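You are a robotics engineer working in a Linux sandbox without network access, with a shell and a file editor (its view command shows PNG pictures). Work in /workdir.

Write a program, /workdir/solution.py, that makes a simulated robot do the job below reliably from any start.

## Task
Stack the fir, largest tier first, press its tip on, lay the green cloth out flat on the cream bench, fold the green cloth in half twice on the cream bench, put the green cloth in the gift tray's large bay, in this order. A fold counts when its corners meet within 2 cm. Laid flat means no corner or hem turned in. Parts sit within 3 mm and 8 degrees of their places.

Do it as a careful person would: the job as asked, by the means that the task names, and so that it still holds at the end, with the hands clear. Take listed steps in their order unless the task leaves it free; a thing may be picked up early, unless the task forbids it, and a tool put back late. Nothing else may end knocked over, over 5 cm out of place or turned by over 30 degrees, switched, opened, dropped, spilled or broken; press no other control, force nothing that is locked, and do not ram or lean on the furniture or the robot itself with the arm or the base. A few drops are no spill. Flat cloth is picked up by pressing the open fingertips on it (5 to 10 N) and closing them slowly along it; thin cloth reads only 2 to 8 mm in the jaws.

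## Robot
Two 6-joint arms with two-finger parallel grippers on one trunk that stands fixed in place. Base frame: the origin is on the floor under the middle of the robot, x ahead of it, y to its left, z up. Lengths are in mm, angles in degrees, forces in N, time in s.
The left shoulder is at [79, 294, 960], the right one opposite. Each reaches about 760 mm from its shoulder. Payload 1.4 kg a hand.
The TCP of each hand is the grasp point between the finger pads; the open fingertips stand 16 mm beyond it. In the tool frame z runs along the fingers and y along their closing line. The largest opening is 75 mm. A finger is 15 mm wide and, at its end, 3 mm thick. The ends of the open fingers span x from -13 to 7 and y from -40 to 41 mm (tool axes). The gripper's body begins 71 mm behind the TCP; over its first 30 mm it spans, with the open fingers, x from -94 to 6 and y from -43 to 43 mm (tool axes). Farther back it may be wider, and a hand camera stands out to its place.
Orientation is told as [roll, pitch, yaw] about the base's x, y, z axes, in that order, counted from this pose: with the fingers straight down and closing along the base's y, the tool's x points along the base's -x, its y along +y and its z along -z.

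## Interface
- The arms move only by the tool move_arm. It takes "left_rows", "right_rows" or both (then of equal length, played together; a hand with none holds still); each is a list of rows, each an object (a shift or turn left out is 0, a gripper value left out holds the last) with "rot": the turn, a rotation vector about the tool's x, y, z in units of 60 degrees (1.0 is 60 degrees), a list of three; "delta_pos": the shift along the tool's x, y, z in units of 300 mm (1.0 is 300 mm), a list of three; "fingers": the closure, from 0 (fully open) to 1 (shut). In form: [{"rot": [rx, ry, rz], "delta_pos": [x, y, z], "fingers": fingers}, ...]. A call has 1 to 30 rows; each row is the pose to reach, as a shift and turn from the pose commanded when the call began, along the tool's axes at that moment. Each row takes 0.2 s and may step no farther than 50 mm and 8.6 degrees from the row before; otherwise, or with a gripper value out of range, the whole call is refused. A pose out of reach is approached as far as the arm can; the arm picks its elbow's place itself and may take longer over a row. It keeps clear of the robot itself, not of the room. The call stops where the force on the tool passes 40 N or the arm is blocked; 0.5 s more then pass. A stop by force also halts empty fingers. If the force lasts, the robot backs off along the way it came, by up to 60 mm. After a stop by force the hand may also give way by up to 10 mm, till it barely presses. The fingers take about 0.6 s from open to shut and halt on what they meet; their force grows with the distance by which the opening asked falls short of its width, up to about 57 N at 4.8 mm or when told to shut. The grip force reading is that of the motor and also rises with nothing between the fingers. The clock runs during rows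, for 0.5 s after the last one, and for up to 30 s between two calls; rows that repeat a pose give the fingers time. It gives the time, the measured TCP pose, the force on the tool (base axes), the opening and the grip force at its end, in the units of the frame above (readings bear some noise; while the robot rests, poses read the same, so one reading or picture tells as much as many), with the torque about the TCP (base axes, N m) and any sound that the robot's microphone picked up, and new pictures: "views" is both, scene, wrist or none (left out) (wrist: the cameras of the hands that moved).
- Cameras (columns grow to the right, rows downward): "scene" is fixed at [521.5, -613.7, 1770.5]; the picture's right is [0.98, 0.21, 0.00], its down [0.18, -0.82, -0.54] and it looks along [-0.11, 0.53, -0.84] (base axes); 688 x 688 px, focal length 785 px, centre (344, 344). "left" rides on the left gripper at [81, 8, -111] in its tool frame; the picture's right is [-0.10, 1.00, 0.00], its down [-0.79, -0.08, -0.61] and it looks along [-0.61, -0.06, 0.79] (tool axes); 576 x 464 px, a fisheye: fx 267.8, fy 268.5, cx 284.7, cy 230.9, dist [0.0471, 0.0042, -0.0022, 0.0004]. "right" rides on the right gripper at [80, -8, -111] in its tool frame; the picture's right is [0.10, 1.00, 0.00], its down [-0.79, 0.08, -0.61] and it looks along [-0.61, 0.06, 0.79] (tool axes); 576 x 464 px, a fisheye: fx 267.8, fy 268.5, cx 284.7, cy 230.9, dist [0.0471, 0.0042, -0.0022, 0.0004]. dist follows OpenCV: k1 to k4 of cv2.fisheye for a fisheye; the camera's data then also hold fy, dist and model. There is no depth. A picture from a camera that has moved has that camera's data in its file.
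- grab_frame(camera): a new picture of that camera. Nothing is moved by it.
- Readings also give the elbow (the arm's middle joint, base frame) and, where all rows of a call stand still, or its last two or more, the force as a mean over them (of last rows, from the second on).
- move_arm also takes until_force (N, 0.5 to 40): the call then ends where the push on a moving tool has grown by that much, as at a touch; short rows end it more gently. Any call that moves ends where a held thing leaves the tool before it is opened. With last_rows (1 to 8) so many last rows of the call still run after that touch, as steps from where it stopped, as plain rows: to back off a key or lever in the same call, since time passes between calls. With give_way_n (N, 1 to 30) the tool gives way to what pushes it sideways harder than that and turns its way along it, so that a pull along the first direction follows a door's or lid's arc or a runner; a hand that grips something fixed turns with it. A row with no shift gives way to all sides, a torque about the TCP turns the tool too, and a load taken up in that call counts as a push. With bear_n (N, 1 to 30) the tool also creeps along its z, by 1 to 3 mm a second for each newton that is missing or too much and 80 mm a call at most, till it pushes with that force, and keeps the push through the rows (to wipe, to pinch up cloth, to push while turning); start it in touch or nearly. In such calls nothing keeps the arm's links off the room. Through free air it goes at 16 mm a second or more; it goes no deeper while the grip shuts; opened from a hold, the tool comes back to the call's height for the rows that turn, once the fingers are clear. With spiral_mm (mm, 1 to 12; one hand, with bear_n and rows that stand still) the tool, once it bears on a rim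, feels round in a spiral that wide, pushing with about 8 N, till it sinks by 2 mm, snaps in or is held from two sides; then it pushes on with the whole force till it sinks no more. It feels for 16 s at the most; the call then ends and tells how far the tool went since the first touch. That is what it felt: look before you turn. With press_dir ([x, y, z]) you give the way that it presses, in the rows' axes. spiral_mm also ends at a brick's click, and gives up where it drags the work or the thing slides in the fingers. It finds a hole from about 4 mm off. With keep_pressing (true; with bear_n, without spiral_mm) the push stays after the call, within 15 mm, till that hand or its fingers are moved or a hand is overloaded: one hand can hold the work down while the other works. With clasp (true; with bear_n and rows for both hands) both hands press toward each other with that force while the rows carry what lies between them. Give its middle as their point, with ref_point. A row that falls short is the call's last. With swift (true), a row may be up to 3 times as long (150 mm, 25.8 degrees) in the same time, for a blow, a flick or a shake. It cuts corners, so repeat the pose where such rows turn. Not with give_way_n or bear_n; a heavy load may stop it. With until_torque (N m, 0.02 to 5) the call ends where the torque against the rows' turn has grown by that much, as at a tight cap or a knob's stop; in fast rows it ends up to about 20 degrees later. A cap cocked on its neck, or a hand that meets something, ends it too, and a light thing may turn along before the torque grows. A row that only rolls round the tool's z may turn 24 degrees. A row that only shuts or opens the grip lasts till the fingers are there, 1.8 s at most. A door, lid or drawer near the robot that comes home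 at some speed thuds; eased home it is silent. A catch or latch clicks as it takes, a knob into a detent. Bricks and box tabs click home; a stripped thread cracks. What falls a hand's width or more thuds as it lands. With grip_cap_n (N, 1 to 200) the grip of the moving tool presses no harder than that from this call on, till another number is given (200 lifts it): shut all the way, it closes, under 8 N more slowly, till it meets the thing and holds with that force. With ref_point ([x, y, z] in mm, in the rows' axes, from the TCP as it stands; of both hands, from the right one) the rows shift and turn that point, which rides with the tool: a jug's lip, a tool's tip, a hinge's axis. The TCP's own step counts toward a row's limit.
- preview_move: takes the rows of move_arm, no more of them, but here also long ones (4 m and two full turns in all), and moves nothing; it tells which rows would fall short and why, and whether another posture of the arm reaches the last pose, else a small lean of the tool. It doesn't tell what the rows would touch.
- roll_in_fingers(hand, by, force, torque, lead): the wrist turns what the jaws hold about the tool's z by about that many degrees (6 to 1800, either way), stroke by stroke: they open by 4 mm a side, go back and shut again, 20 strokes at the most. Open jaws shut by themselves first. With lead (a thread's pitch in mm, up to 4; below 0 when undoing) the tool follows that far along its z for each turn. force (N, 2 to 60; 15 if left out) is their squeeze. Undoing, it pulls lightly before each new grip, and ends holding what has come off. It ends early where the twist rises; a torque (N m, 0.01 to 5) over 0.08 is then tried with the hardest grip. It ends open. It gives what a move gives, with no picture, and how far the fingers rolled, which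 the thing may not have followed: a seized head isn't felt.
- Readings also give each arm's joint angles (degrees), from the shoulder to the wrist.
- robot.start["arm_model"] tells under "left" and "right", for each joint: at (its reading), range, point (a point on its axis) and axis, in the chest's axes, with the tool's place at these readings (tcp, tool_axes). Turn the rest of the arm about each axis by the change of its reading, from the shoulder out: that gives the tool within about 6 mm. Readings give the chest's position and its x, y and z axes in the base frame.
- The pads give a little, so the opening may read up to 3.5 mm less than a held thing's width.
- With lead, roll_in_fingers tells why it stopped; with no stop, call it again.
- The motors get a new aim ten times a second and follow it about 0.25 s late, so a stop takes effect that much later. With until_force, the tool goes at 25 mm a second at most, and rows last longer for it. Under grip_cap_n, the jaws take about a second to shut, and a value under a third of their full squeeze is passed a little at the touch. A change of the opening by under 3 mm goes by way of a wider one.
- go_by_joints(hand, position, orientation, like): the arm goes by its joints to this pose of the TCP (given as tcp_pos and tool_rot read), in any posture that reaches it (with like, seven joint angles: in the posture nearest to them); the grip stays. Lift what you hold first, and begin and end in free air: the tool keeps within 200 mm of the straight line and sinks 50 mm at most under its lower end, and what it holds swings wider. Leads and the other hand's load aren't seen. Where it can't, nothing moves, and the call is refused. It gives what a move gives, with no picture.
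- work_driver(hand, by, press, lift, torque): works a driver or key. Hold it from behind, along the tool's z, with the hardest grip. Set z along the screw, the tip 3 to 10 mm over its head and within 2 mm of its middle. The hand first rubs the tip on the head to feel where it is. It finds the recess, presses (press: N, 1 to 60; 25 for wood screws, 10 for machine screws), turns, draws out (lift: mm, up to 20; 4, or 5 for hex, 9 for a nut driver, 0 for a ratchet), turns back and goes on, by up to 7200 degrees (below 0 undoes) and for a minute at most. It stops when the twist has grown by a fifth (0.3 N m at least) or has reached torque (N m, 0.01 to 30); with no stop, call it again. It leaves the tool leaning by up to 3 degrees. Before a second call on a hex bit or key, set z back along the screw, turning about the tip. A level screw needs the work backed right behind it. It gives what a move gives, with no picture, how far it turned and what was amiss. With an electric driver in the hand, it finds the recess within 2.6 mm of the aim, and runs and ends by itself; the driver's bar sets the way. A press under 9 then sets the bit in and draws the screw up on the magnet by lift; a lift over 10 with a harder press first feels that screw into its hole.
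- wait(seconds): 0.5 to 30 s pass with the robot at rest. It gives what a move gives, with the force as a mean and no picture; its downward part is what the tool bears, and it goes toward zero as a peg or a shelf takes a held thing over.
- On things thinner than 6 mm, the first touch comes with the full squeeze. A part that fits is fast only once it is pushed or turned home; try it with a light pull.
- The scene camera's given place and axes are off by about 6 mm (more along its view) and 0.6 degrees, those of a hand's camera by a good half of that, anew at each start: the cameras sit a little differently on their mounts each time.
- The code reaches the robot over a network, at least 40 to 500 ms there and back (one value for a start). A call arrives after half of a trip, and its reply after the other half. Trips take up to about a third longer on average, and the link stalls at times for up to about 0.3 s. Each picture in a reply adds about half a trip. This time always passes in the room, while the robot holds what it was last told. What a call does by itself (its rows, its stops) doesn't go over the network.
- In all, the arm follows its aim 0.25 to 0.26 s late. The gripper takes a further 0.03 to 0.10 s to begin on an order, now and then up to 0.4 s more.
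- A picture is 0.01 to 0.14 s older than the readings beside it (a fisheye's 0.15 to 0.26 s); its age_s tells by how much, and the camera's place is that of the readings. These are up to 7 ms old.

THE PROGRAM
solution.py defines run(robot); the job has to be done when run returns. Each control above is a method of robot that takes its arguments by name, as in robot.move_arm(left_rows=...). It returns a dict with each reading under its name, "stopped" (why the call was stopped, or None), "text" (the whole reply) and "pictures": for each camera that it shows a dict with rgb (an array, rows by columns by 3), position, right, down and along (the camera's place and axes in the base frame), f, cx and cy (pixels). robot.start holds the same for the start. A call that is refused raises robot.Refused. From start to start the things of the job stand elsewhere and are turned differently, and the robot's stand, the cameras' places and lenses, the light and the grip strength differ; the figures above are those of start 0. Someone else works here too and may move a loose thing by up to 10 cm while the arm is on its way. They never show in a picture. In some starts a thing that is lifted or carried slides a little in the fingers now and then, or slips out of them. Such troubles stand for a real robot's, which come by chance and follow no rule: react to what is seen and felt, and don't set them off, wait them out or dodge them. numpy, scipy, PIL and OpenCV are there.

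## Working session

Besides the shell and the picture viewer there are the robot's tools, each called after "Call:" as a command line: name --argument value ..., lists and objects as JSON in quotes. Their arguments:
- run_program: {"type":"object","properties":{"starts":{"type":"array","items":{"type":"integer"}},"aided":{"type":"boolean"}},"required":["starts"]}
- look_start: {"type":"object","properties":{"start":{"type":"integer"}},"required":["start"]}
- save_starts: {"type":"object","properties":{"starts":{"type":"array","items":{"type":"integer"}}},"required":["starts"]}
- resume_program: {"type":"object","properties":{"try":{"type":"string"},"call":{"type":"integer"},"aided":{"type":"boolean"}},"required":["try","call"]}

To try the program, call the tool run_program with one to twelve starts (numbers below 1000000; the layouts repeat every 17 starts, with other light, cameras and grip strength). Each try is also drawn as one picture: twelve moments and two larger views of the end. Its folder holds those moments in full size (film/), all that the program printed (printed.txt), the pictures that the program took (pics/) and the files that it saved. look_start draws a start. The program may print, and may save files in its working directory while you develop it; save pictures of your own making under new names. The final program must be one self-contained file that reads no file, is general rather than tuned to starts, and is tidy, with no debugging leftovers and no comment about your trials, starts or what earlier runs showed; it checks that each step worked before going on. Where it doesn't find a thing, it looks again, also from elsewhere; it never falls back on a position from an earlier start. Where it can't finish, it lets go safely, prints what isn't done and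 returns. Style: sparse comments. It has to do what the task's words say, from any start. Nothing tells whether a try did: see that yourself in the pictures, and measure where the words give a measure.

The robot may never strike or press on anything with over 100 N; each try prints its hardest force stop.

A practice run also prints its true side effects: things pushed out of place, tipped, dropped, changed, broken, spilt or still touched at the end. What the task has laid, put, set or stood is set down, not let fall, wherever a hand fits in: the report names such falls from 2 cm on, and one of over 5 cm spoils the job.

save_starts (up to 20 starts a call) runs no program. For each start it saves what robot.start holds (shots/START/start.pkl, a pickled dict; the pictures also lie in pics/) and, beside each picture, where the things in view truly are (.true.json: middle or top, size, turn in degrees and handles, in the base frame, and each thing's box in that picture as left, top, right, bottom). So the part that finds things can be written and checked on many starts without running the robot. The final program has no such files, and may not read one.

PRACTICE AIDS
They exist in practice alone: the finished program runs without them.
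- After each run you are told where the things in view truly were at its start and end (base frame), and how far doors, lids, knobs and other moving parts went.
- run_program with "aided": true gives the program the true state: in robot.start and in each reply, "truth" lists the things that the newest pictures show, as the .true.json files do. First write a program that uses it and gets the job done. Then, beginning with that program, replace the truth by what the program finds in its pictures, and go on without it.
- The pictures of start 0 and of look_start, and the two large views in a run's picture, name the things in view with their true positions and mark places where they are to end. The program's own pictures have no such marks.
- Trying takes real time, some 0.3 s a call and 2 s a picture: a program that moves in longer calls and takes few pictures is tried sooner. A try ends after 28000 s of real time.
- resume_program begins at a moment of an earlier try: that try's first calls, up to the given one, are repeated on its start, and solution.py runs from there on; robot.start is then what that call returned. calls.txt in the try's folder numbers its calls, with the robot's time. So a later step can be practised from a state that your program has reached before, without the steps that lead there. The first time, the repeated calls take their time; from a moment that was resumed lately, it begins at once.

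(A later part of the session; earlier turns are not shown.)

```bash
cd /workdir; cat src/e_fir.py
```

```text
# ----------------------------------------------------------------- the fir

class Part:
    """A turned piece, as rings of (radius, height)."""

    def __init__(self, name, *rings):
        self.name, self.radius, self.height = name, rings[0][0], rings[-1][1]
        circle = heading(np.arange(0, 360, 5))
        self.points = np.vstack([at(radius * circle, z) for radius, z in rings])

    def outline(self, view, base, R=np.eye(3), swell=0.0):
        scale = 1 + swell / self.radius
        pixels = view.project(base + (self.points * [scale, scale, 1]) @ R.T)
        normals = heading(np.arange(0, 360, 10))
        return pixels[(pixels @ normals.T).argmax(0)], normals


TIERS = [Part(name + ' tier', (radius, 0.0), (radius, 6.7), (radius - 9, 17.0)) for name, radius in
         (('largest', 29.0), ('large', 25.7), ('middle', 22.5), ('small', 19.2), ('smallest', 16.0))]
TIP = Part('tip', (13.0, 0.0), (13.0, 10.0), (1.0, 31.0))
FOOT = Part('foot', (42.0, 0.0), (42.0, 14.0))
POST_RADIUS = 4.0
POST_TOP_Z = TRAY_FLOOR_Z + 128
FIRST_SEAT_Z = TRAY_FLOOR_Z + 35
FIR_ENVELOPE = ((30, FIRST_SEAT_Z + 30), (23, FIRST_SEAT_Z + 62), (16, FIRST_SEAT_Z + 118))


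def fit_part(view, part, centre, spread=3.0):
    """Where a part stands on the bench, how much wider it looks than it is, and how well it fits."""
    def draw(x):
        return part.outline(view, at(centre + x[:2], BENCH_Z), swell=x[2])

    x, _, matched = fit_edges(view.red, view.blind, draw, np.diag([spread ** 2, spread ** 2, 4.0]), 12, noise=0.5)
    return centre + x[:2], x[2], matched.mean()


def green_spots(view):
    """Middle and radius of each small round green thing, taken to stand on the bench."""
    spots, green = [], cv2.GaussianBlur(view.green, (0, 0), 1.0)
    # The higher levels part neighbours that touch in the picture; the cloth's squares are too pale for them.
    for level, core in ((0.06, 0.17), (0.14, 0.35), (0.3, 0.37)):
        for contour in cv2.findContours(np.uint8(green > level), cv2.RETR_EXTERNAL, cv2.CHAIN_APPROX_NONE)[0]:
            if len(contour) < 16 or cv2.contourArea(contour) < 30:
                continue
            points = view.cast(contour[:, 0], BENCH_Z + 4)
            away = unit(points.mean(0) - view.t[:2])
            depth, across = points @ away, points @ perp(away)
            radius = np.ptp(across) / 2
            centre = (depth.min() + radius) * away + (across.min() + radius) * perp(away)
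            if not 9 < radius < 38 or np.ptp(depth) > 130 or any(norm(centre - spot) < 15 for spot, _ in spots):
                continue
            fits = [(part, *fit_part(view, part, centre)) for part in TIERS + [TIP] if -9.1 < part.radius - radius < 5]
            part, centre, swell, quality = max(fits, key=lambda fit: fit[3] - 0.1 * abs(fit[2]))
            inside = cv2.fillPoly(np.zeros(green.shape, np.uint8), [contour], 1) > 0
            if quality > 0.6 and np.percentile(green[inside], 85) > core and view.blind[inside].mean() < 0.3:
                spots.append((centre, part.radius + swell + 0.4))
    return spots


def find_foot(view, tray):
    """The middle of the dark red disc in the tray, or None."""
    cells = place(tray, grid(-TRAY_SIZE / 2, TRAY_SIZE / 2, 2.0))
    redness = np.float32(view.sample(view.green, at(cells, TRAY_FLOOR_Z + FOOT.height)))
    redness = np.float32(redness < np.median(redness) - 0.07)
    disc = np.float32(cv2.getStructuringElement(cv2.MORPH_ELLIPSE, (41, 41)))
    cover = cv2.filter2D(redness, -1, disc / disc.sum(), borderType=cv2.BORDER_CONSTANT)
    if cover.max() < 0.3:
        return None
    centre = cells[np.unravel_index(cover.argmax(), cover.shape)]
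    x = fit_edges(view.grey, view.blind, lambda x: FOOT.outline(view, at(centre + x, TRAY_FLOOR_Z)), 9 * np.eye(2), 20)[0]
    return centre + x


def find_post_top(view, guess):
    """The middle of the post's pale end in a hand's view, or None."""
    cells = guess + grid([-16, -16], [16, 16], 0.5)
    plan = np.log(np.maximum(view.sample(view.red, at(cells, POST_TOP_Z)), 0) + 30)
    circle = heading(np.arange(0, 360, 15))
    index = grid([0, 0], plan.shape, 1)[..., None, ::-1]
    drop = pick(plan, index + circle * 2 * (POST_RADIUS - 1.2)) - pick(plan, index + circle * 2 * (POST_RADIUS + 1.2))
    score = np.clip(drop, -0.3, 0.3).mean(-1)
    centre = cells[np.unravel_index(score.argmax(), score.shape)]

    def draw(x):
        rim = at(centre + x[:2] + (POST_RADIUS + x[2]) * circle, POST_TOP_Z)
        return view.project(rim), view.normals(rim, -circle)

    x, _, matched = fit_edges(view.red, view.blind, draw, np.diag([0.5, 0.5, 0.04]), 15, noise=0.5)
    say('   post top', centre + x[:2], 'from', guess, round(score.max(), 2), matched.mean(), round(x[2], 2))  #dev
    return centre + x[:2] if score.max() > 0.15 and matched.mean() > 0.7 else None


def stray_blobs(view, known):
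    """Small green patches beside some known (part, base): their rough place, and their outline's pixels with a mark where it is cut."""
    covered = np.zeros(view.blind.shape, np.uint8)
    for part, base in known:
        cv2.fillConvexPoly(covered, np.int32(np.rint(part.outline(view, base, swell=2.0)[0])), 1)
    covered = (cv2.dilate(covered, np.ones((5, 5))) > 0) | view.blind
    cut = cv2.dilate(np.uint8(covered), np.ones((5, 5))) > 0
    green = cv2.GaussianBlur(view.green, (0, 0), 1.0)
    peak = cv2.dilate(green, np.ones((9, 9)))
    mask = cv2.morphologyEx(np.uint8((green > np.clip(0.45 * peak, 0.07, 0.16)) & ~covered), cv2.MORPH_OPEN, np.ones((3, 3)))
    blobs = []
    for contour in cv2.findContours(mask, cv2.RETR_EXTERNAL, cv2.CHAIN_APPROX_NONE)[0]:
        points = view.cast(contour[:, 0], BENCH_Z + 18)
        if 200 < area(points) < 6000 and pick(peak, contour[:, 0]).max() > 0.17:
            blobs.append((centroid(points), contour[:, 0], pick(cut, contour[:, 0])))
    return blobs


def fit_fallen(part, sightings):
    """Base and axis of a part that may lie any way up, from its blobs in several views."""
    normals = heading(np.arange(0, 360, 10))
    extremes = [(pixels @ normals.T).argmax(0) for _, _, pixels, _ in sightings]

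    def pose(x):
        R = turn([x[3], x[4], 0])
        return x[:3] - 8 * R[:, 2], R

    def misfit(x):
        return np.concatenate([(dot(part.outline(view, *pose(x))[0] - pixels[k], normals) + x[5])[~cut[k]]
                               for (view, _, pixels, cut), k in zip(sightings, extremes)] + [2 * x[5:]])

    def cost(fit):
        """Outlines hardly tell a tier's top from its bottom; the place of the hole does."""
        base, R = pose(fit.x)
        holes = [view.sample(view.rgb[..., 1] - view.rgb[..., 0], [base + part.height * R[:, 2] * ((view.t - base) @ R[:, 2] > 0)])
                 for view, *_ in sightings]
        return (fit.cost + 5) * (1 if part is TIP else np.mean(np.maximum(holes, 0)) + 10)

    guess = at(np.mean([spot for _, spot, _, _ in sightings], 0), BENCH_Z + 18)
    fits = [least_squares(misfit, [*guess, *tilt * heading(azimuth), 0], loss='cauchy', x_scale=[1, 1, 1, 4, 4, 1], ftol=1e-3)
            for tilt in (20, 100, 165) for azimuth in range(0, 360, 60)]
    say('   fallen', len(sightings), [(round(f.cost), round(cost(f)), round(norm(f.x[3:5]))) for f in sorted(fits, key=cost)[:16:3]])  #dev
    # Its shaded underside makes a part seem to lie higher than it does.
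    return pose(min(fits, key=cost).x - [0, 0, 2, 0, 0, 0])


class Fir:
    """Stacks the tiers on the post and presses the tip on."""

    # Leaning back, the gripper's body passes beside the post and the camera looks down it.
    THREADING_LEANS = (-21, -17, -25)
    FETCHING_LEANS = (0, 15, 28, 36, 42, 46, 49)
    SIGHT_OFFSET = 1.3  # a held part lies this much nearer to the camera's side than its outline shows

    def __init__(self, cell):
        self.cell = cell
        self.loose = TIERS + [TIP]
        self.last_seen = {}

    def build(self):
        cell = self.cell
        self.survey(cell.camera)
        seat = FIRST_SEAT_Z
        for part in TIERS + [TIP]:
            for attempt in range(16):
                felt = self.mount(part, seat)
                if felt and self.seen_seated(seat):
                    break
                for hand in cell.hands:
                    if hand.load:
                        hand.load = 0.0
                        self.rescue(part, hand.pose[0][:2])
                if attempt % 3 == 2 and part in cell.parts:
                    self.nudge(part)
                self.survey()
                if attempt % 5 == 3 or part not in cell.parts:
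                    self.rescue(part, cell.parts.pop(part, cell.post))
                if part not in cell.parts and (felt or self.seen_seated(seat)):
                    break
            else:
                raise Failed(f'the {part.name} is not on the fir')
            self.loose.remove(part)
            seat += part.height
        if 'snap' not in cell.heard:
            raise Failed('the tip did not snap onto the post')

    def survey(self, view=None):
        """Find the foot and the loose parts; a hand looks for what the scene camera misses."""
        cell = self.cell
        view = view or cell.overlook(cell.bench_points())
        self.last_seen, cell.parts = self.last_seen | cell.parts, {}
        cell.note_tray(view)
        self.note_foot(view)
        self.note_parts(view)
        cell.warm_up(cell.right)
        for hand, x, y, lean in ((cell.right, 400, -80, 22), (cell.right, 300, -200, 0), (cell.right, 420, -330, 25),
                                 (cell.left, 380, 60, 15), (cell.left, 380, 280, 15)):
            if all(part in cell.parts for part in self.loose) and cell.post is not None:
                break
            cell.warm_up(hand)
            cell.make_way(cell.other(hand))
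            p = np.array([x, cell.bench[1] + y, 940.0])
            cell.travel(hand, p, attitude(bearing(p - SHOULDER[hand.side]), lean), 75, views='wrist')
            view = cell.glance(hand)
            self.note_foot(view)
            self.note_parts(view)
        say('survey', cell.post, {p.name: c for p, c in cell.parts.items()})  #dev
        if cell.post is None:
            raise Failed("the fir's foot was not found")

    def note_foot(self, view):
        if self.cell.post is None:
            self.cell.post = find_foot(view, self.cell.tray)

    def note_parts(self, view, near=None):
        """Tell the loose parts in a view by their size and by where they were. Returns those seen."""
        cell = self.cell
        spots = [(centre, radius) for centre, radius in green_spots(view) if cell.on_bench(centre, -10) and cell.off_tray(centre) > 0
                 and (near is None or norm(centre - near) < 130) and not self.behind_post(view, centre)]
        say('   spots', [(np.round(c, 1).tolist(), round(float(r), 1)) for c, r in spots])  #dev
        if not spots:
            return []
        before = self.last_seen | cell.parts
        misfit = np.array([[abs(part.radius - radius) / (3 if norm(before.get(part, 0) - centre) < 20 else 1)
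                            for centre, radius in spots] for part in self.loose])
        seen = {self.loose[i]: spots[j][0] for i, j in zip(*linear_sum_assignment(np.minimum(misfit, 3) ** 2))
                if misfit[i, j] < (2.5 if near is None else 1.2)}
        cell.parts = {part: centre for part, centre in cell.parts.items()
                      if all(norm(centre - other) > 25 for other in seen.values())} | seen
        return list(seen)

    def behind_post(self, view, centre):
        if self.cell.post is None:
            return False
        stack = np.array([[*self.cell.post, FIRST_SEAT_Z + 17 * k, 8] for k in range(7 - len(self.loose))])
        return screened(view.t, at(centre, BENCH_Z + 8), stack)

    @staticmethod
    def hold_pose(centre, z, R):
        """The pose at which the fingertips' lowest corner is level with a part's base, on its diameter."""
        return at(centre, z) - lowest_corner(R) * [0.3, 0.3, 1], R

    def best_attitude(self, hand, part, centre, leans, heights, prefer=None):
        """The merit and rotation of the roomiest way to hold a part at some heights over a place."""
        cell, best = self.cell, (-np.inf, None)
        radial = bearing(centre - SHOULDER[hand.side][:2])
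        for rank, lean in enumerate(leans):
            for twist in range(-110, 111, 10):
                R = attitude(radial + twist, lean)
                poses = [self.hold_pose(centre, z, R) for z in heights]
                spare = min(slack(hand.side, *pose) for pose in poses)
                if spare < -8:
                    continue
                room = min(cell.clearance(hand, *pose, self.opening(part), centre, alone=True) for pose in poses)
                merit = min(room, 16) + 0.4 * min(spare, 12) - 1.5 * rank - 0.03 * abs(twist - (prefer or 0))
                if room > 3 and merit > best[0] and all(hand.reaches(*pose) for pose in poses):
                    best = merit, R
        return best

    @staticmethod
    def opening(part):
        return min(75.0, 2 * part.radius + 20)

    def mount(self, part, seat):
        cell, hand = self.cell, self.cell.right
        if part not in cell.parts:
            return False
        heights = (BENCH_Z, BENCH_Z + 45, BENCH_Z + 80)
        R = self.best_attitude(hand, part, cell.parts[part], self.THREADING_LEANS, heights, 50)[1]
        if R is None:
            if not self.fetch(part):
                return False
            R = self.best_attitude(hand, part, cell.parts[part], self.THREADING_LEANS, heights, 50)[1]
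        held = R is not None and self.pick_up(hand, part, R)
        return held and self.thread(hand, part, held, seat)

    def fetch(self, part):
        """Bring a part that lies awkwardly to a free place where the right hand can take it."""
        cell = self.cell
        heights = (BENCH_Z, BENCH_Z + 45)
        ways = [(*self.best_attitude(hand, part, cell.parts[part], self.FETCHING_LEANS + self.THREADING_LEANS, heights), hand)
                for hand in cell.hands]
        _, R, hand = max(ways, key=lambda way: way[0] + 3 * (way[2] is cell.right))
        if R is None:
            self.nudge(part)
            return False
        cell.warm_up(hand)
        spot, there = self.free_place(hand, part, np.degrees(np.arcsin(-R[2, 0])), cell.parts[part])
        say('fetch', part.name, hand.side, spot)  #dev
        return self.pick_up(hand, part, R) and self.put_down(hand, part, spot, there)

    def nudges(self, hand, part):
        """Ways for a shut hand to push a part along the bench, as (merit, hand, poses)."""
        cell, centre = self.cell, self.cell.parts[part]
        others = np.array([[*other, each.radius] for each, other in cell.parts.items() if each is not part] + [[*cell.post, 0]])
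        radial = bearing(centre - SHOULDER[hand.side][:2])
        for veer in range(-175, 180, 10):
            way, aim = heading(radial + veer), centre + 4 * heading(radial)
            goal = centre + 35 * way
< truncated lines 292-337 >
...part):
        return -5 < hand.width - 2 * part.radius < 2

    def put_down(self, hand, part, spot, R):
        cell = self.cell
        cell.travel(hand, *self.hold_pose(spot, BENCH_Z + 42, R), step=30)
        kept = self.holds(hand, part)
        if kept:
            cell.press({hand: self.hold_pose(spot, BENCH_Z, R)}, 2.0)
            cell.grip(hand, self.opening(part))
            cell.glide(hand, *self.hold_pose(spot, BENCH_Z + 45, R), step=20)
            cell.parts[part], hand.load = spot, 0.0
        return kept

    def pick_up(self, hand, part, R):
        """Take a part by its rim. Returns its base and axes in the hand's frame, or None."""
        cell = self.cell
        cell.make_way(cell.other(hand))
        centre = cell.parts[part]
        say('pick', part.name, hand.side, centre, Rotation.from_matrix(R @ DOWN).as_euler('xyz', degrees=True))  #dev
        for limit in (30, 12):
            planned = centre
            cell.travel(hand, *self.hold_pose(planned, BENCH_Z + 45 + max(0, -70 * R[2, 0]), R), 75, views='wrist')
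            if part not in self.note_parts(cell.glance(hand), planned) or norm(cell.parts[part] - planned) > limit:
                return None
            centre = cell.parts[part]
            if norm(centre - planned) < 12:
                break
        if (cell.clearance(hand, *self.hold_pose(centre, BENCH_Z, R), self.opening(part), centre) < 0
                or min(slack(hand.side, *hand.as_read(*self.hold_pose(centre, BENCH_Z + z, R))) for z in (0, 36)) < -1):
            return None
        del cell.parts[part]
        cell.glide(hand, *self.hold_pose(centre, BENCH_Z + 36, R), self.opening(part))
        cell.press({hand: self.hold_pose(centre, BENCH_Z, R)}, 2.0)
        cell.drive({hand: [(*hand.aim, gap) for gap in (2 * part.radius + 3, 0, 0)]})
        p, grasp = hand.pose
        if self.holds(hand, part):
            cell.glide(hand, *self.hold_pose(centre, BENCH_Z + 45, R), step=15)
        if not self.holds(hand, part):
            cell.grip(hand, self.opening(part))
            cell.glide(hand, *self.hold_pose(centre, BENCH_Z + 45, R), step=20)
            return None
        hand.load = part.radius
        return (at(centre, BENCH_Z) - at(p, self.hold_pose(centre, BENCH_Z, R)[0][2])) @ grasp * [1, 0, 1], grasp.T

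    def see_held(self, view, part, held):
        """The held part's base in the hand's frame as the hand's view shows it, or None."""
        (p, R), (base, axes) = view.hand, held

        def draw(x):
            return part.outline(view, p + R @ base + at(x, 0.0), R @ axes, x[2])

        x, _, matched = fit_edges(view.red, view.blind, draw, np.diag([6.0, 6.0, 0.3]), 12, noise=0.5)
        say('   held', base, x, round(matched.mean(), 2))  #dev
        return base + at(x[:2] + self.SIGHT_OFFSET * unit(R[:2, 0]), 0.0) @ R if matched.mean() > 0.5 else None

    def sight(self, hand, part, held, R):
        """Look at the post's end and the held part in one picture. Returns the part's base, or None."""
        cell = self.cell
        for aside in (48, 60, 40):
            spot = cell.post - aside * unit(R[:2, 0])
            cell.travel(hand, at(spot, POST_TOP_Z + 14) - R @ held[0], R, step=30, views='wrist')
            if not self.holds(hand, part):
                return None
            view = cell.glance(hand)
            base, top = self.see_held(view, part, held), find_post_top(view, cell.post)
            stash(cell, 'sight', view, post=cell.post, top=top, held=held, base=base, part=part.name)  #dev
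            if top is None:
                foot = find_foot(view, cell.tray)
                cell.post = cell.post if foot is None else foot
            else:
                cell.post = top
                if base is not None:
                    return base
        return None

    def thread(self, hand, part, held, seat):
        """Slide a held part down the post and let go of it on its seat."""
        cell = self.cell
        lean = np.degrees(np.arcsin(-held[1][0, 2]))
        R = self.best_attitude(hand, part, cell.post, [lean], (seat, POST_TOP_Z + 15), 50)[1]
        if R is None:
            raise Failed('the post is out of reach')
        R = turn(np.degrees(np.cross(R @ held[1][:, 2], UP))) @ R

        def over(z):
            return at(cell.post, z) - R @ base, R

        def height():
            p, now = hand.pose
            return (p + now @ base)[2]

        for attempt in range(5):
            base = self.sight(hand, part, held, R)
            if base is None:
                break
            cell.follow({hand: [over(POST_TOP_Z + 12), over(POST_TOP_Z + 6)]}, step=14, rest=2, views='wrist')
            cell.glance(hand)
            nudge = 1.5 * heading(120 * attempt) * (attempt > 1)
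            for _ in range(5):
                off = cell.post + nudge - (hand.pose[0] + hand.pose[1] @ base)[:2]
                say('   off', off)  #dev
                if norm(off) < 0.6:
                    break
                cell.drive({hand: [(hand.aim[0] + at(0.8 * off, 0.0), hand.aim[1], 0)]})
            drop = height() - POST_TOP_Z + 6
            cell.drive({hand: [(hand.aim[0] - k * drop * UP, hand.aim[1], 0) for k in (0.25, 0.5, 0.75, 1, 1, 1)]})
            if self.press_home(hand, over(seat), height) if part is TIP else self.slide_down(hand, part, over, height, seat):
                cell.glide(hand, *over(height()))
                cell.grip(hand, self.opening(part))
                hand.load = 0.0
                cell.glide(hand, *over(POST_TOP_Z + 35), step=25)
                return True
            cell.glide(hand, *over(POST_TOP_Z + 14), step=10)
        if self.holds(hand, part):
            self.put_down(hand, part, *self.free_place(hand, part, lean, cell.post))
        return False

    def slide_down(self, hand, part, over, height, seat):
        """Lower a tier to its seat. A hand that lags on the first steps has met the post's end."""
        for z in (POST_TOP_Z - 11, POST_TOP_Z - 17, seat - 1.5, seat - 6):
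            self.cell.glide(hand, *over(z), step=10, rest=2)
            if not self.holds(hand, part) or z > seat and height() > z + 2.8:
                say('NOTE miss')  #dev
                return False
            if height() < seat + 4:
                break
        return height() < seat + 8

    def press_home(self, hand, pose, height):
        """Push the tip down till it snaps. Once it is low on the post it is never lifted, as the fir would come along."""
        cell, (p, R) = self.cell, pose
        for force in range(5, 41, 5):
            snapped = 'snap' in cell.heard
            cell.glide(hand, *hand.pushing(p, R, force), step=3, rest=2)
            blocked = hand.force[2] > 11.5 or force >= 10 and height() > POST_TOP_Z - 4.5
            if snapped or blocked and 'snap' not in cell.heard:
                break
            p = p + (pose[0] - hand.pose[0]) * [0.7, 0.7, 0]
        return 'snap' in cell.heard or height() < POST_TOP_Z - 8

    def seen_seated(self, seat):
        """Whether the scene camera sees the post covered just over a seat."""
        cell = self.cell
        across = perp(unit(cell.post - cell.camera.t[:2]))
        points = at(along(cell.post - 6 * across, cell.post + 6 * across, 1), seat + 3)
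        view = cell.overlook(points)
        say('   seated', view.sample(view.green, points).min())  #dev
        return view.sample(view.green, points).min() > 0.06

    def blobs(self, view):
        """What a view shows beside the stacked parts and those known to stand on the bench."""
        cell = self.cell
        known = [(part, at(centre, BENCH_Z)) for part, centre in cell.parts.items()]
        known += [(part, at(cell.post, FIRST_SEAT_Z + 17 * k)) for k, part in enumerate(TIERS + [TIP]) if part not in self.loose[1:]]
        return [blob for blob in stray_blobs(view, known) if cell.on_bench(blob[0], -10)]

    def rescue(self, part, spot):
        """Look for a part that may have fallen near a spot, and see that it stands upright and free on the bench."""
        cell = self.cell
        say('rescue', part.name, spot)  #dev
        for _ in range(6):
            pose = self.locate(part, spot)
            if pose is None:
                return
            spot, tilt = pose[0][:2], angle_between(pose[1][:, 2], UP)
            say('LOCATED', pose[0] + pose[1][:, 2] * part.height / 2, round(tilt), true_part(cell, part))  #dev
            if tilt < 15 and pose[0][2] < BENCH_Z + 6 and cell.off_tray(spot) > part.radius + 8:
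                cell.parts[part] = spot
                return
            spot = self.set_upright(part, *pose)
            cell.note_tray(cell.overlook(cell.bench_points()))

    def locate(self, part, spot):
        """Look at a part from above and from several sides. Returns its base and rotation, or None."""
        cell, sightings = self.cell, []

        def note(view, reach):
            near = [blob for blob in self.blobs(view) if norm(blob[0] - spot) < reach]
            sightings.extend((view, *blob) for blob in sorted(near, key=lambda blob: norm(blob[0] - spot))[:1])
            stash(cell, 'fallen', view, spot=spot, pixels=near and sightings[-1][2:], part=part.name, post=cell.post, parts={p.name: c for p, c in cell.parts.items()}, true=true_part(cell, part))  #dev

        note(cell.peer(spot), 250)
        if not sightings:
            note(cell.overlook(cell.bench_points()), np.inf)
            if not sightings:
                return None
            spot = sightings.pop()[1]
            note(cell.peer(spot), 55)
        spot = sightings[0][1] if sightings else spot
        hand = cell.left if spot[1] > 120 else cell.right
        cell.make_way(cell.other(hand))
        radial = bearing(spot - SHOULDER[hand.side][:2])
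        for side in (-90, -30, 30, 90):
            for yaw, (short, z) in itertools.product(radial + side + np.array([0, -20, 20]), ((115, 835), (60, 860), (150, 900))):
                p, R = at(spot - short * heading(yaw), float(z)), attitude(yaw, 8)
                if slack(hand.side, *hand.roughly(p, R)) > 4 and cell.clearance(hand, p, R, 75) > 20:
                    cell.travel(hand, p, R, 75, views='wrist')
                    note(cell.glance(hand), 55)
                    break
        return fit_fallen(part, sightings) if len(sightings) > 1 else None

    def fallen_grips(self, hand, part, base, axes):
        """Ways to take a fallen part across its rim or its faces, as (merit, hand, position, rotation, width)."""
        cell, axis = self.cell, axes[:, 2]
        floor = BENCH_Z if cell.off_tray(base) > 0 else TRAY_FLOOR_Z
        spans = [(across, base + 4 * axis, 2 * part.radius, (6, 2)) for across in at(heading(np.arange(0, 360, 15)), 0.0) @ axes.T]
        if part is not TIP:
            spans += [(across, base + part.height / 2 * axis, part.height, (3, 15 - part.radius)) for across in (axis, -axis)]
        for across, middle, width, depths in (span for span in spans if abs(span[0][2]) < 0.8):
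            down = unit(across * across[2] - UP)
            for lean, depth in itertools.product(range(-32, 53, 7), depths):
                R = np.column_stack([np.cross(across, down), across, down]) @ turn([0, -lean, 0])
                p = middle + depth * R[:, 2]
                spare = slack(hand.side, *hand.roughly(p + np.outer([0, 50], UP), np.array([R, R]))).min()
                if spare < 3:
                    continue
                balls, room = hand_balls(p, R, width + 8), cell.clearance(hand, p, R, width + 8, alone=True)
                sunk = -min(lowest(balls) - floor, pillar_gap(balls, cell.post, FOOT.radius, TRAY_FLOOR_Z + FOOT.height), 0)
                askew = max(angle_between(axis, -R[:, 2]) - 32 + 10 * unit(axis @ R[:, :2])[0], 0)
                if room > -3 and sunk < 3:
                    yield min(room, 8) - 2 * sunk + 2 * (depth == depths[0]) + 0.2 * min(spare, 15) - 0.2 * askew, hand, p, R, width

    def righting_pose(self, hand, spot, points, axis, gap):
        """The pose that sets a body on a spot with its axis as nearly up as may be; both are given in the hand's frame."""
        body = hand_balls(np.zeros(3), np.eye(3), gap)
        tips = norm(body[:, [0, 2]]) < 25
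        for tilt in np.linspace(min(angle_between(axis, -UP), 65), 0, 27):
            R = DOWN @ turn(tilt * unit(np.cross(UP, axis)))
            heights, bottom = body[:, :3] @ R[2] - body[:, 3], (points @ R[2]).min()
            p = at(spot, BENCH_Z - min(bottom, heights[tips].min()))
            turns = [turn(yaw * UP) @ R for yaw in range(0, 360, 15) if heights[~tips].min() > bottom + 3]
            merits = [min(self.cell.clearance(hand, p, R, gap), *(slack(hand.side, *hand.roughly(p + z * UP, R)) for z in (0, 50)))
                      for R in turns]
            if max(merits, default=0) > 5:
                return p, turns[np.argmax(merits)]
        raise Failed('a fallen part cannot be set down')

    def set_upright(self, part, base, axes):
        """Take a fallen part and set it down on a free place, turned toward upright. Returns where it is."""
        cell = self.cell
        grips = [grip for hand in cell.hands for grip in self.fallen_grips(hand, part, base, axes)]
        if not grips:
            raise Failed(f'the fallen {part.name} is out of reach')
        _, hand, p, R, width = max(grips, key=lambda grip: grip[0] + 2 * (grip[1] is cell.right))
        say('   grip', hand.side, round(_, 1), p, Rotation.from_matrix(R @ DOWN).as_euler('xyz', degrees=True), width)  #dev
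        cell.warm_up(hand)
        cell.make_way(cell.other(hand))
        above = p + 50 * UP + 15 * at(unit(base[:2] - cell.post), 0.0), R
        cell.travel(hand, *above, width + 10, views='wrist')
        cell.glance(hand)
        cell.follow({hand: [(p - 12 * R[:, 2] + 12 * UP, R), (p, R)]}, step=8, rest=2)
        cell.glide(hand, 2 * p - hand.pose[0], R, rest=1)
        cell.drive({hand: [(*hand.aim, gap) for gap in (width, 0, 0)]})
        cell.glide(hand, *above, step=8, rest=1)
        if hand.width < 8:
            return base[:2]
        hand.load, axis, gap = part.radius, axes[:, 2] @ R, hand.width + 14
        spot = self.free_place(hand, part, 0, base[:2])[0]
        p, R = self.righting_pose(hand, spot, (base - p + part.points @ axes.T) @ R, axis, gap)
        say('   righting', round(angle_between(R @ axis, UP)), hand.width)  #dev
        cell.travel(hand, p + 40 * UP, R, step=30)
        aim = cell.press({hand: (p, R)}, 2.0)[hand][0]
        if angle_between(R @ axis, UP) > 50:
            # Held lightly and dragged on its edge, it tips over in the fingers.
            cell.grip(hand, 0, grip_cap_n=3)
            cell.glide(hand, *hand.pushing(aim - 0.7 * part.radius * at(unit(R[:2] @ axis), 0.1), R, 3), step=3, rest=1)
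        cell.grip(hand, gap, grip_cap_n=200)
        hand.load = 0.0
        cell.follow({hand: [(p - 20 * R[:, 2] + 5 * UP, R), (p + 50 * UP, R)]}, step=12)
        return spot
```

```bash
cd /workdir; cat dev/an33.py; cd dev; timeout 300 python an33.py 68 2>&1 | tail -110
```

```text
import re,sys; sys.path.insert(0,'dev')
from lib import *
num=lambda s:[float(x) for x in re.findall(r'-?\d+\.?\d*',s)]
for run in sys.argv[1:]:
  A=[]
  for d in sorted(glob.glob(f'/workdir/runs/{int(run):03d}_start*')):
    L=open(d+'/say.txt').read().split('\n'); log=pickle.load(open(d+'/log.pkl','rb')); E=[]
    for i,l in enumerate(L):
        if l.startswith('pick '): name=l[5:].split(' right')[0].split(' left')[0]
        if l.startswith('   off') and 'glance' in L[i-1]:
            call=int(L[i-2].split()[1]); T={o['name']:o for o in log[call][2]['truth']}
            o=T.get('fir tip' if name=='tip' else name.replace(' tier',' fir tier'))
            if not o or 'fir tree foot' not in T: continue
            h=Hand('right',log[call][2]); x=unit(h.reading[1][:2,0])
            e=np.array(o['centre'][:2])-T['fir tree foot']['centre'][:2]+num(l)
            j=i
            while not any(k in L[j] for k in ('seated','miss','post top')) and j<len(L)-1: j+=1
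            E.append([e@x,e@perp(x),'seated' not in L[j],[p.name for p in TIERS+[TIP]].index(name)])
    E=np.array(E); A+=list(E)
    if len(sys.argv)<3: print(d[-12:],np.round(E[:,:3],1).tolist())
  A=np.array(A); print(run,len(A),np.round(A.mean(0),2).tolist(),np.round(A.std(0),2).tolist(),[np.round(A[A[:,3]==k,:3].mean(0),2).tolist() for k in range(6)])
068_start228 [[-0.5, -0.0, 0.0], [-0.3, 1.0, 0.0], [-0.4, 0.7, 0.0], [-1.0, 1.0, 0.0], [-0.4, 0.3, 0.0], [-1.0, -0.1, 0.0]]
068_start233 [[0.0, 0.0, 0.0], [0.2, 0.5, 0.0], [-0.4, -0.0, 0.0], [-0.6, -0.5, 0.0], [-0.0, 0.5, 0.0], [-0.6, 0.2, 0.0]]
068_start234 [[-0.4, 0.5, 0.0], [0.6, -0.3, 0.0], [-0.3, 0.8, 0.0], [-0.2, 0.3, 0.0], [-0.1, 0.4, 0.0], [-0.9, -0.1, 0.0]]
068_start235 [[0.4, -0.5, 0.0], [-0.0, -0.1, 0.0], [-0.5, -0.4, 0.0], [-0.6, -1.1, 0.0], [-0.4, 0.0, 0.0], [-0.2, 0.4, 0.0]]
068_start236 [[0.3, -0.3, 0.0], [0.1, 1.1, 0.0], [-0.6, 0.5, 0.0], [-0.7, -0.1, 0.0], [-0.6, 0.4, 0.0], [-0.5, 0.9, 0.0]]
068_start237 [[0.0, 0.1, 0.0], [0.4, 0.0, 0.0], [-0.5, -0.5, 0.0], [-0.6, -0.3, 0.0], [-1.0, 0.2, 0.0], [-0.7, 0.6, 0.0]]
068_start238 [[2.1, 0.3, 1.0], [2.1, -0.9, 1.0], [2.5, 0.3, 1.0], [2.6, 2.5, 1.0], [1.6, -1.1, 1.0], [2.1, 0.1, 1.0], [1.3, -0.0, 1.0], [2.9, 1.0, 1.0], [1.6, 2.5, 1.0], [1.2, -0.9, 0.0], [0.5, -0.2, 0.0], [-0.4, -0.1, 0.0], [-0.3, 0.1, 0.0], [1.2, 0.2, 0.0], [0.4, -0.3, 0.0]]
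068_start239 [[-0.3, 0.2, 0.0], [-0.6, 0.3, 0.0], [0.0, -0.5, 0.0], [-0.2, -0.2, 0.0], [-0.3, 1.2, 1.0], [-0.6, -0.5, 1.0], [0.3, 0.4, 1.0], [-1.6, 0.8, 0.0], [-1.1, 0.1, 0.0]]
068_start240 [[-0.1, -0.6, 0.0], [0.1, 0.9, 0.0], [-0.4, 0.3, 0.0], [-0.1, 0.1, 0.0], [0.1, -0.1, 0.0], [0.3, 0.2, 0.0]]
068_start241 [[-0.5, -0.4, 0.0], [-0.3, 0.1, 0.0], [-1.1, -0.5, 0.0], [0.0, 0.0, 0.0], [-0.2, -0.1, 0.0], [0.3, -0.7, 0.0]]
068_start242 [[0.2, 0.9, 0.0], [-0.6, -0.0, 0.0], [-0.3, 1.0, 0.0], [-0.5, -0.1, 0.0], [-0.1, -0.7, 0.0], [-0.5, 0.2, 0.0]]
068_start243 [[-0.3, 0.2, 0.0], [0.4, 1.5, 0.0], [-0.5, -0.0, 0.0], [-0.5, 0.4, 0.0], [-0.7, 0.4, 0.0], [-1.0, 0.4, 0.0]]
68 84 [-0.02, 0.17, 0.14, 2.29] [0.88, 0.64, 0.35, 1.79] [[0.9, 0.18, 0.43], [0.04, 0.4, 0.0], [-0.46, 0.11, 0.0], [-0.45, -0.04, 0.0], [-0.3, 0.23, 0.2], [-0.44, 0.14, 0.0]]
```

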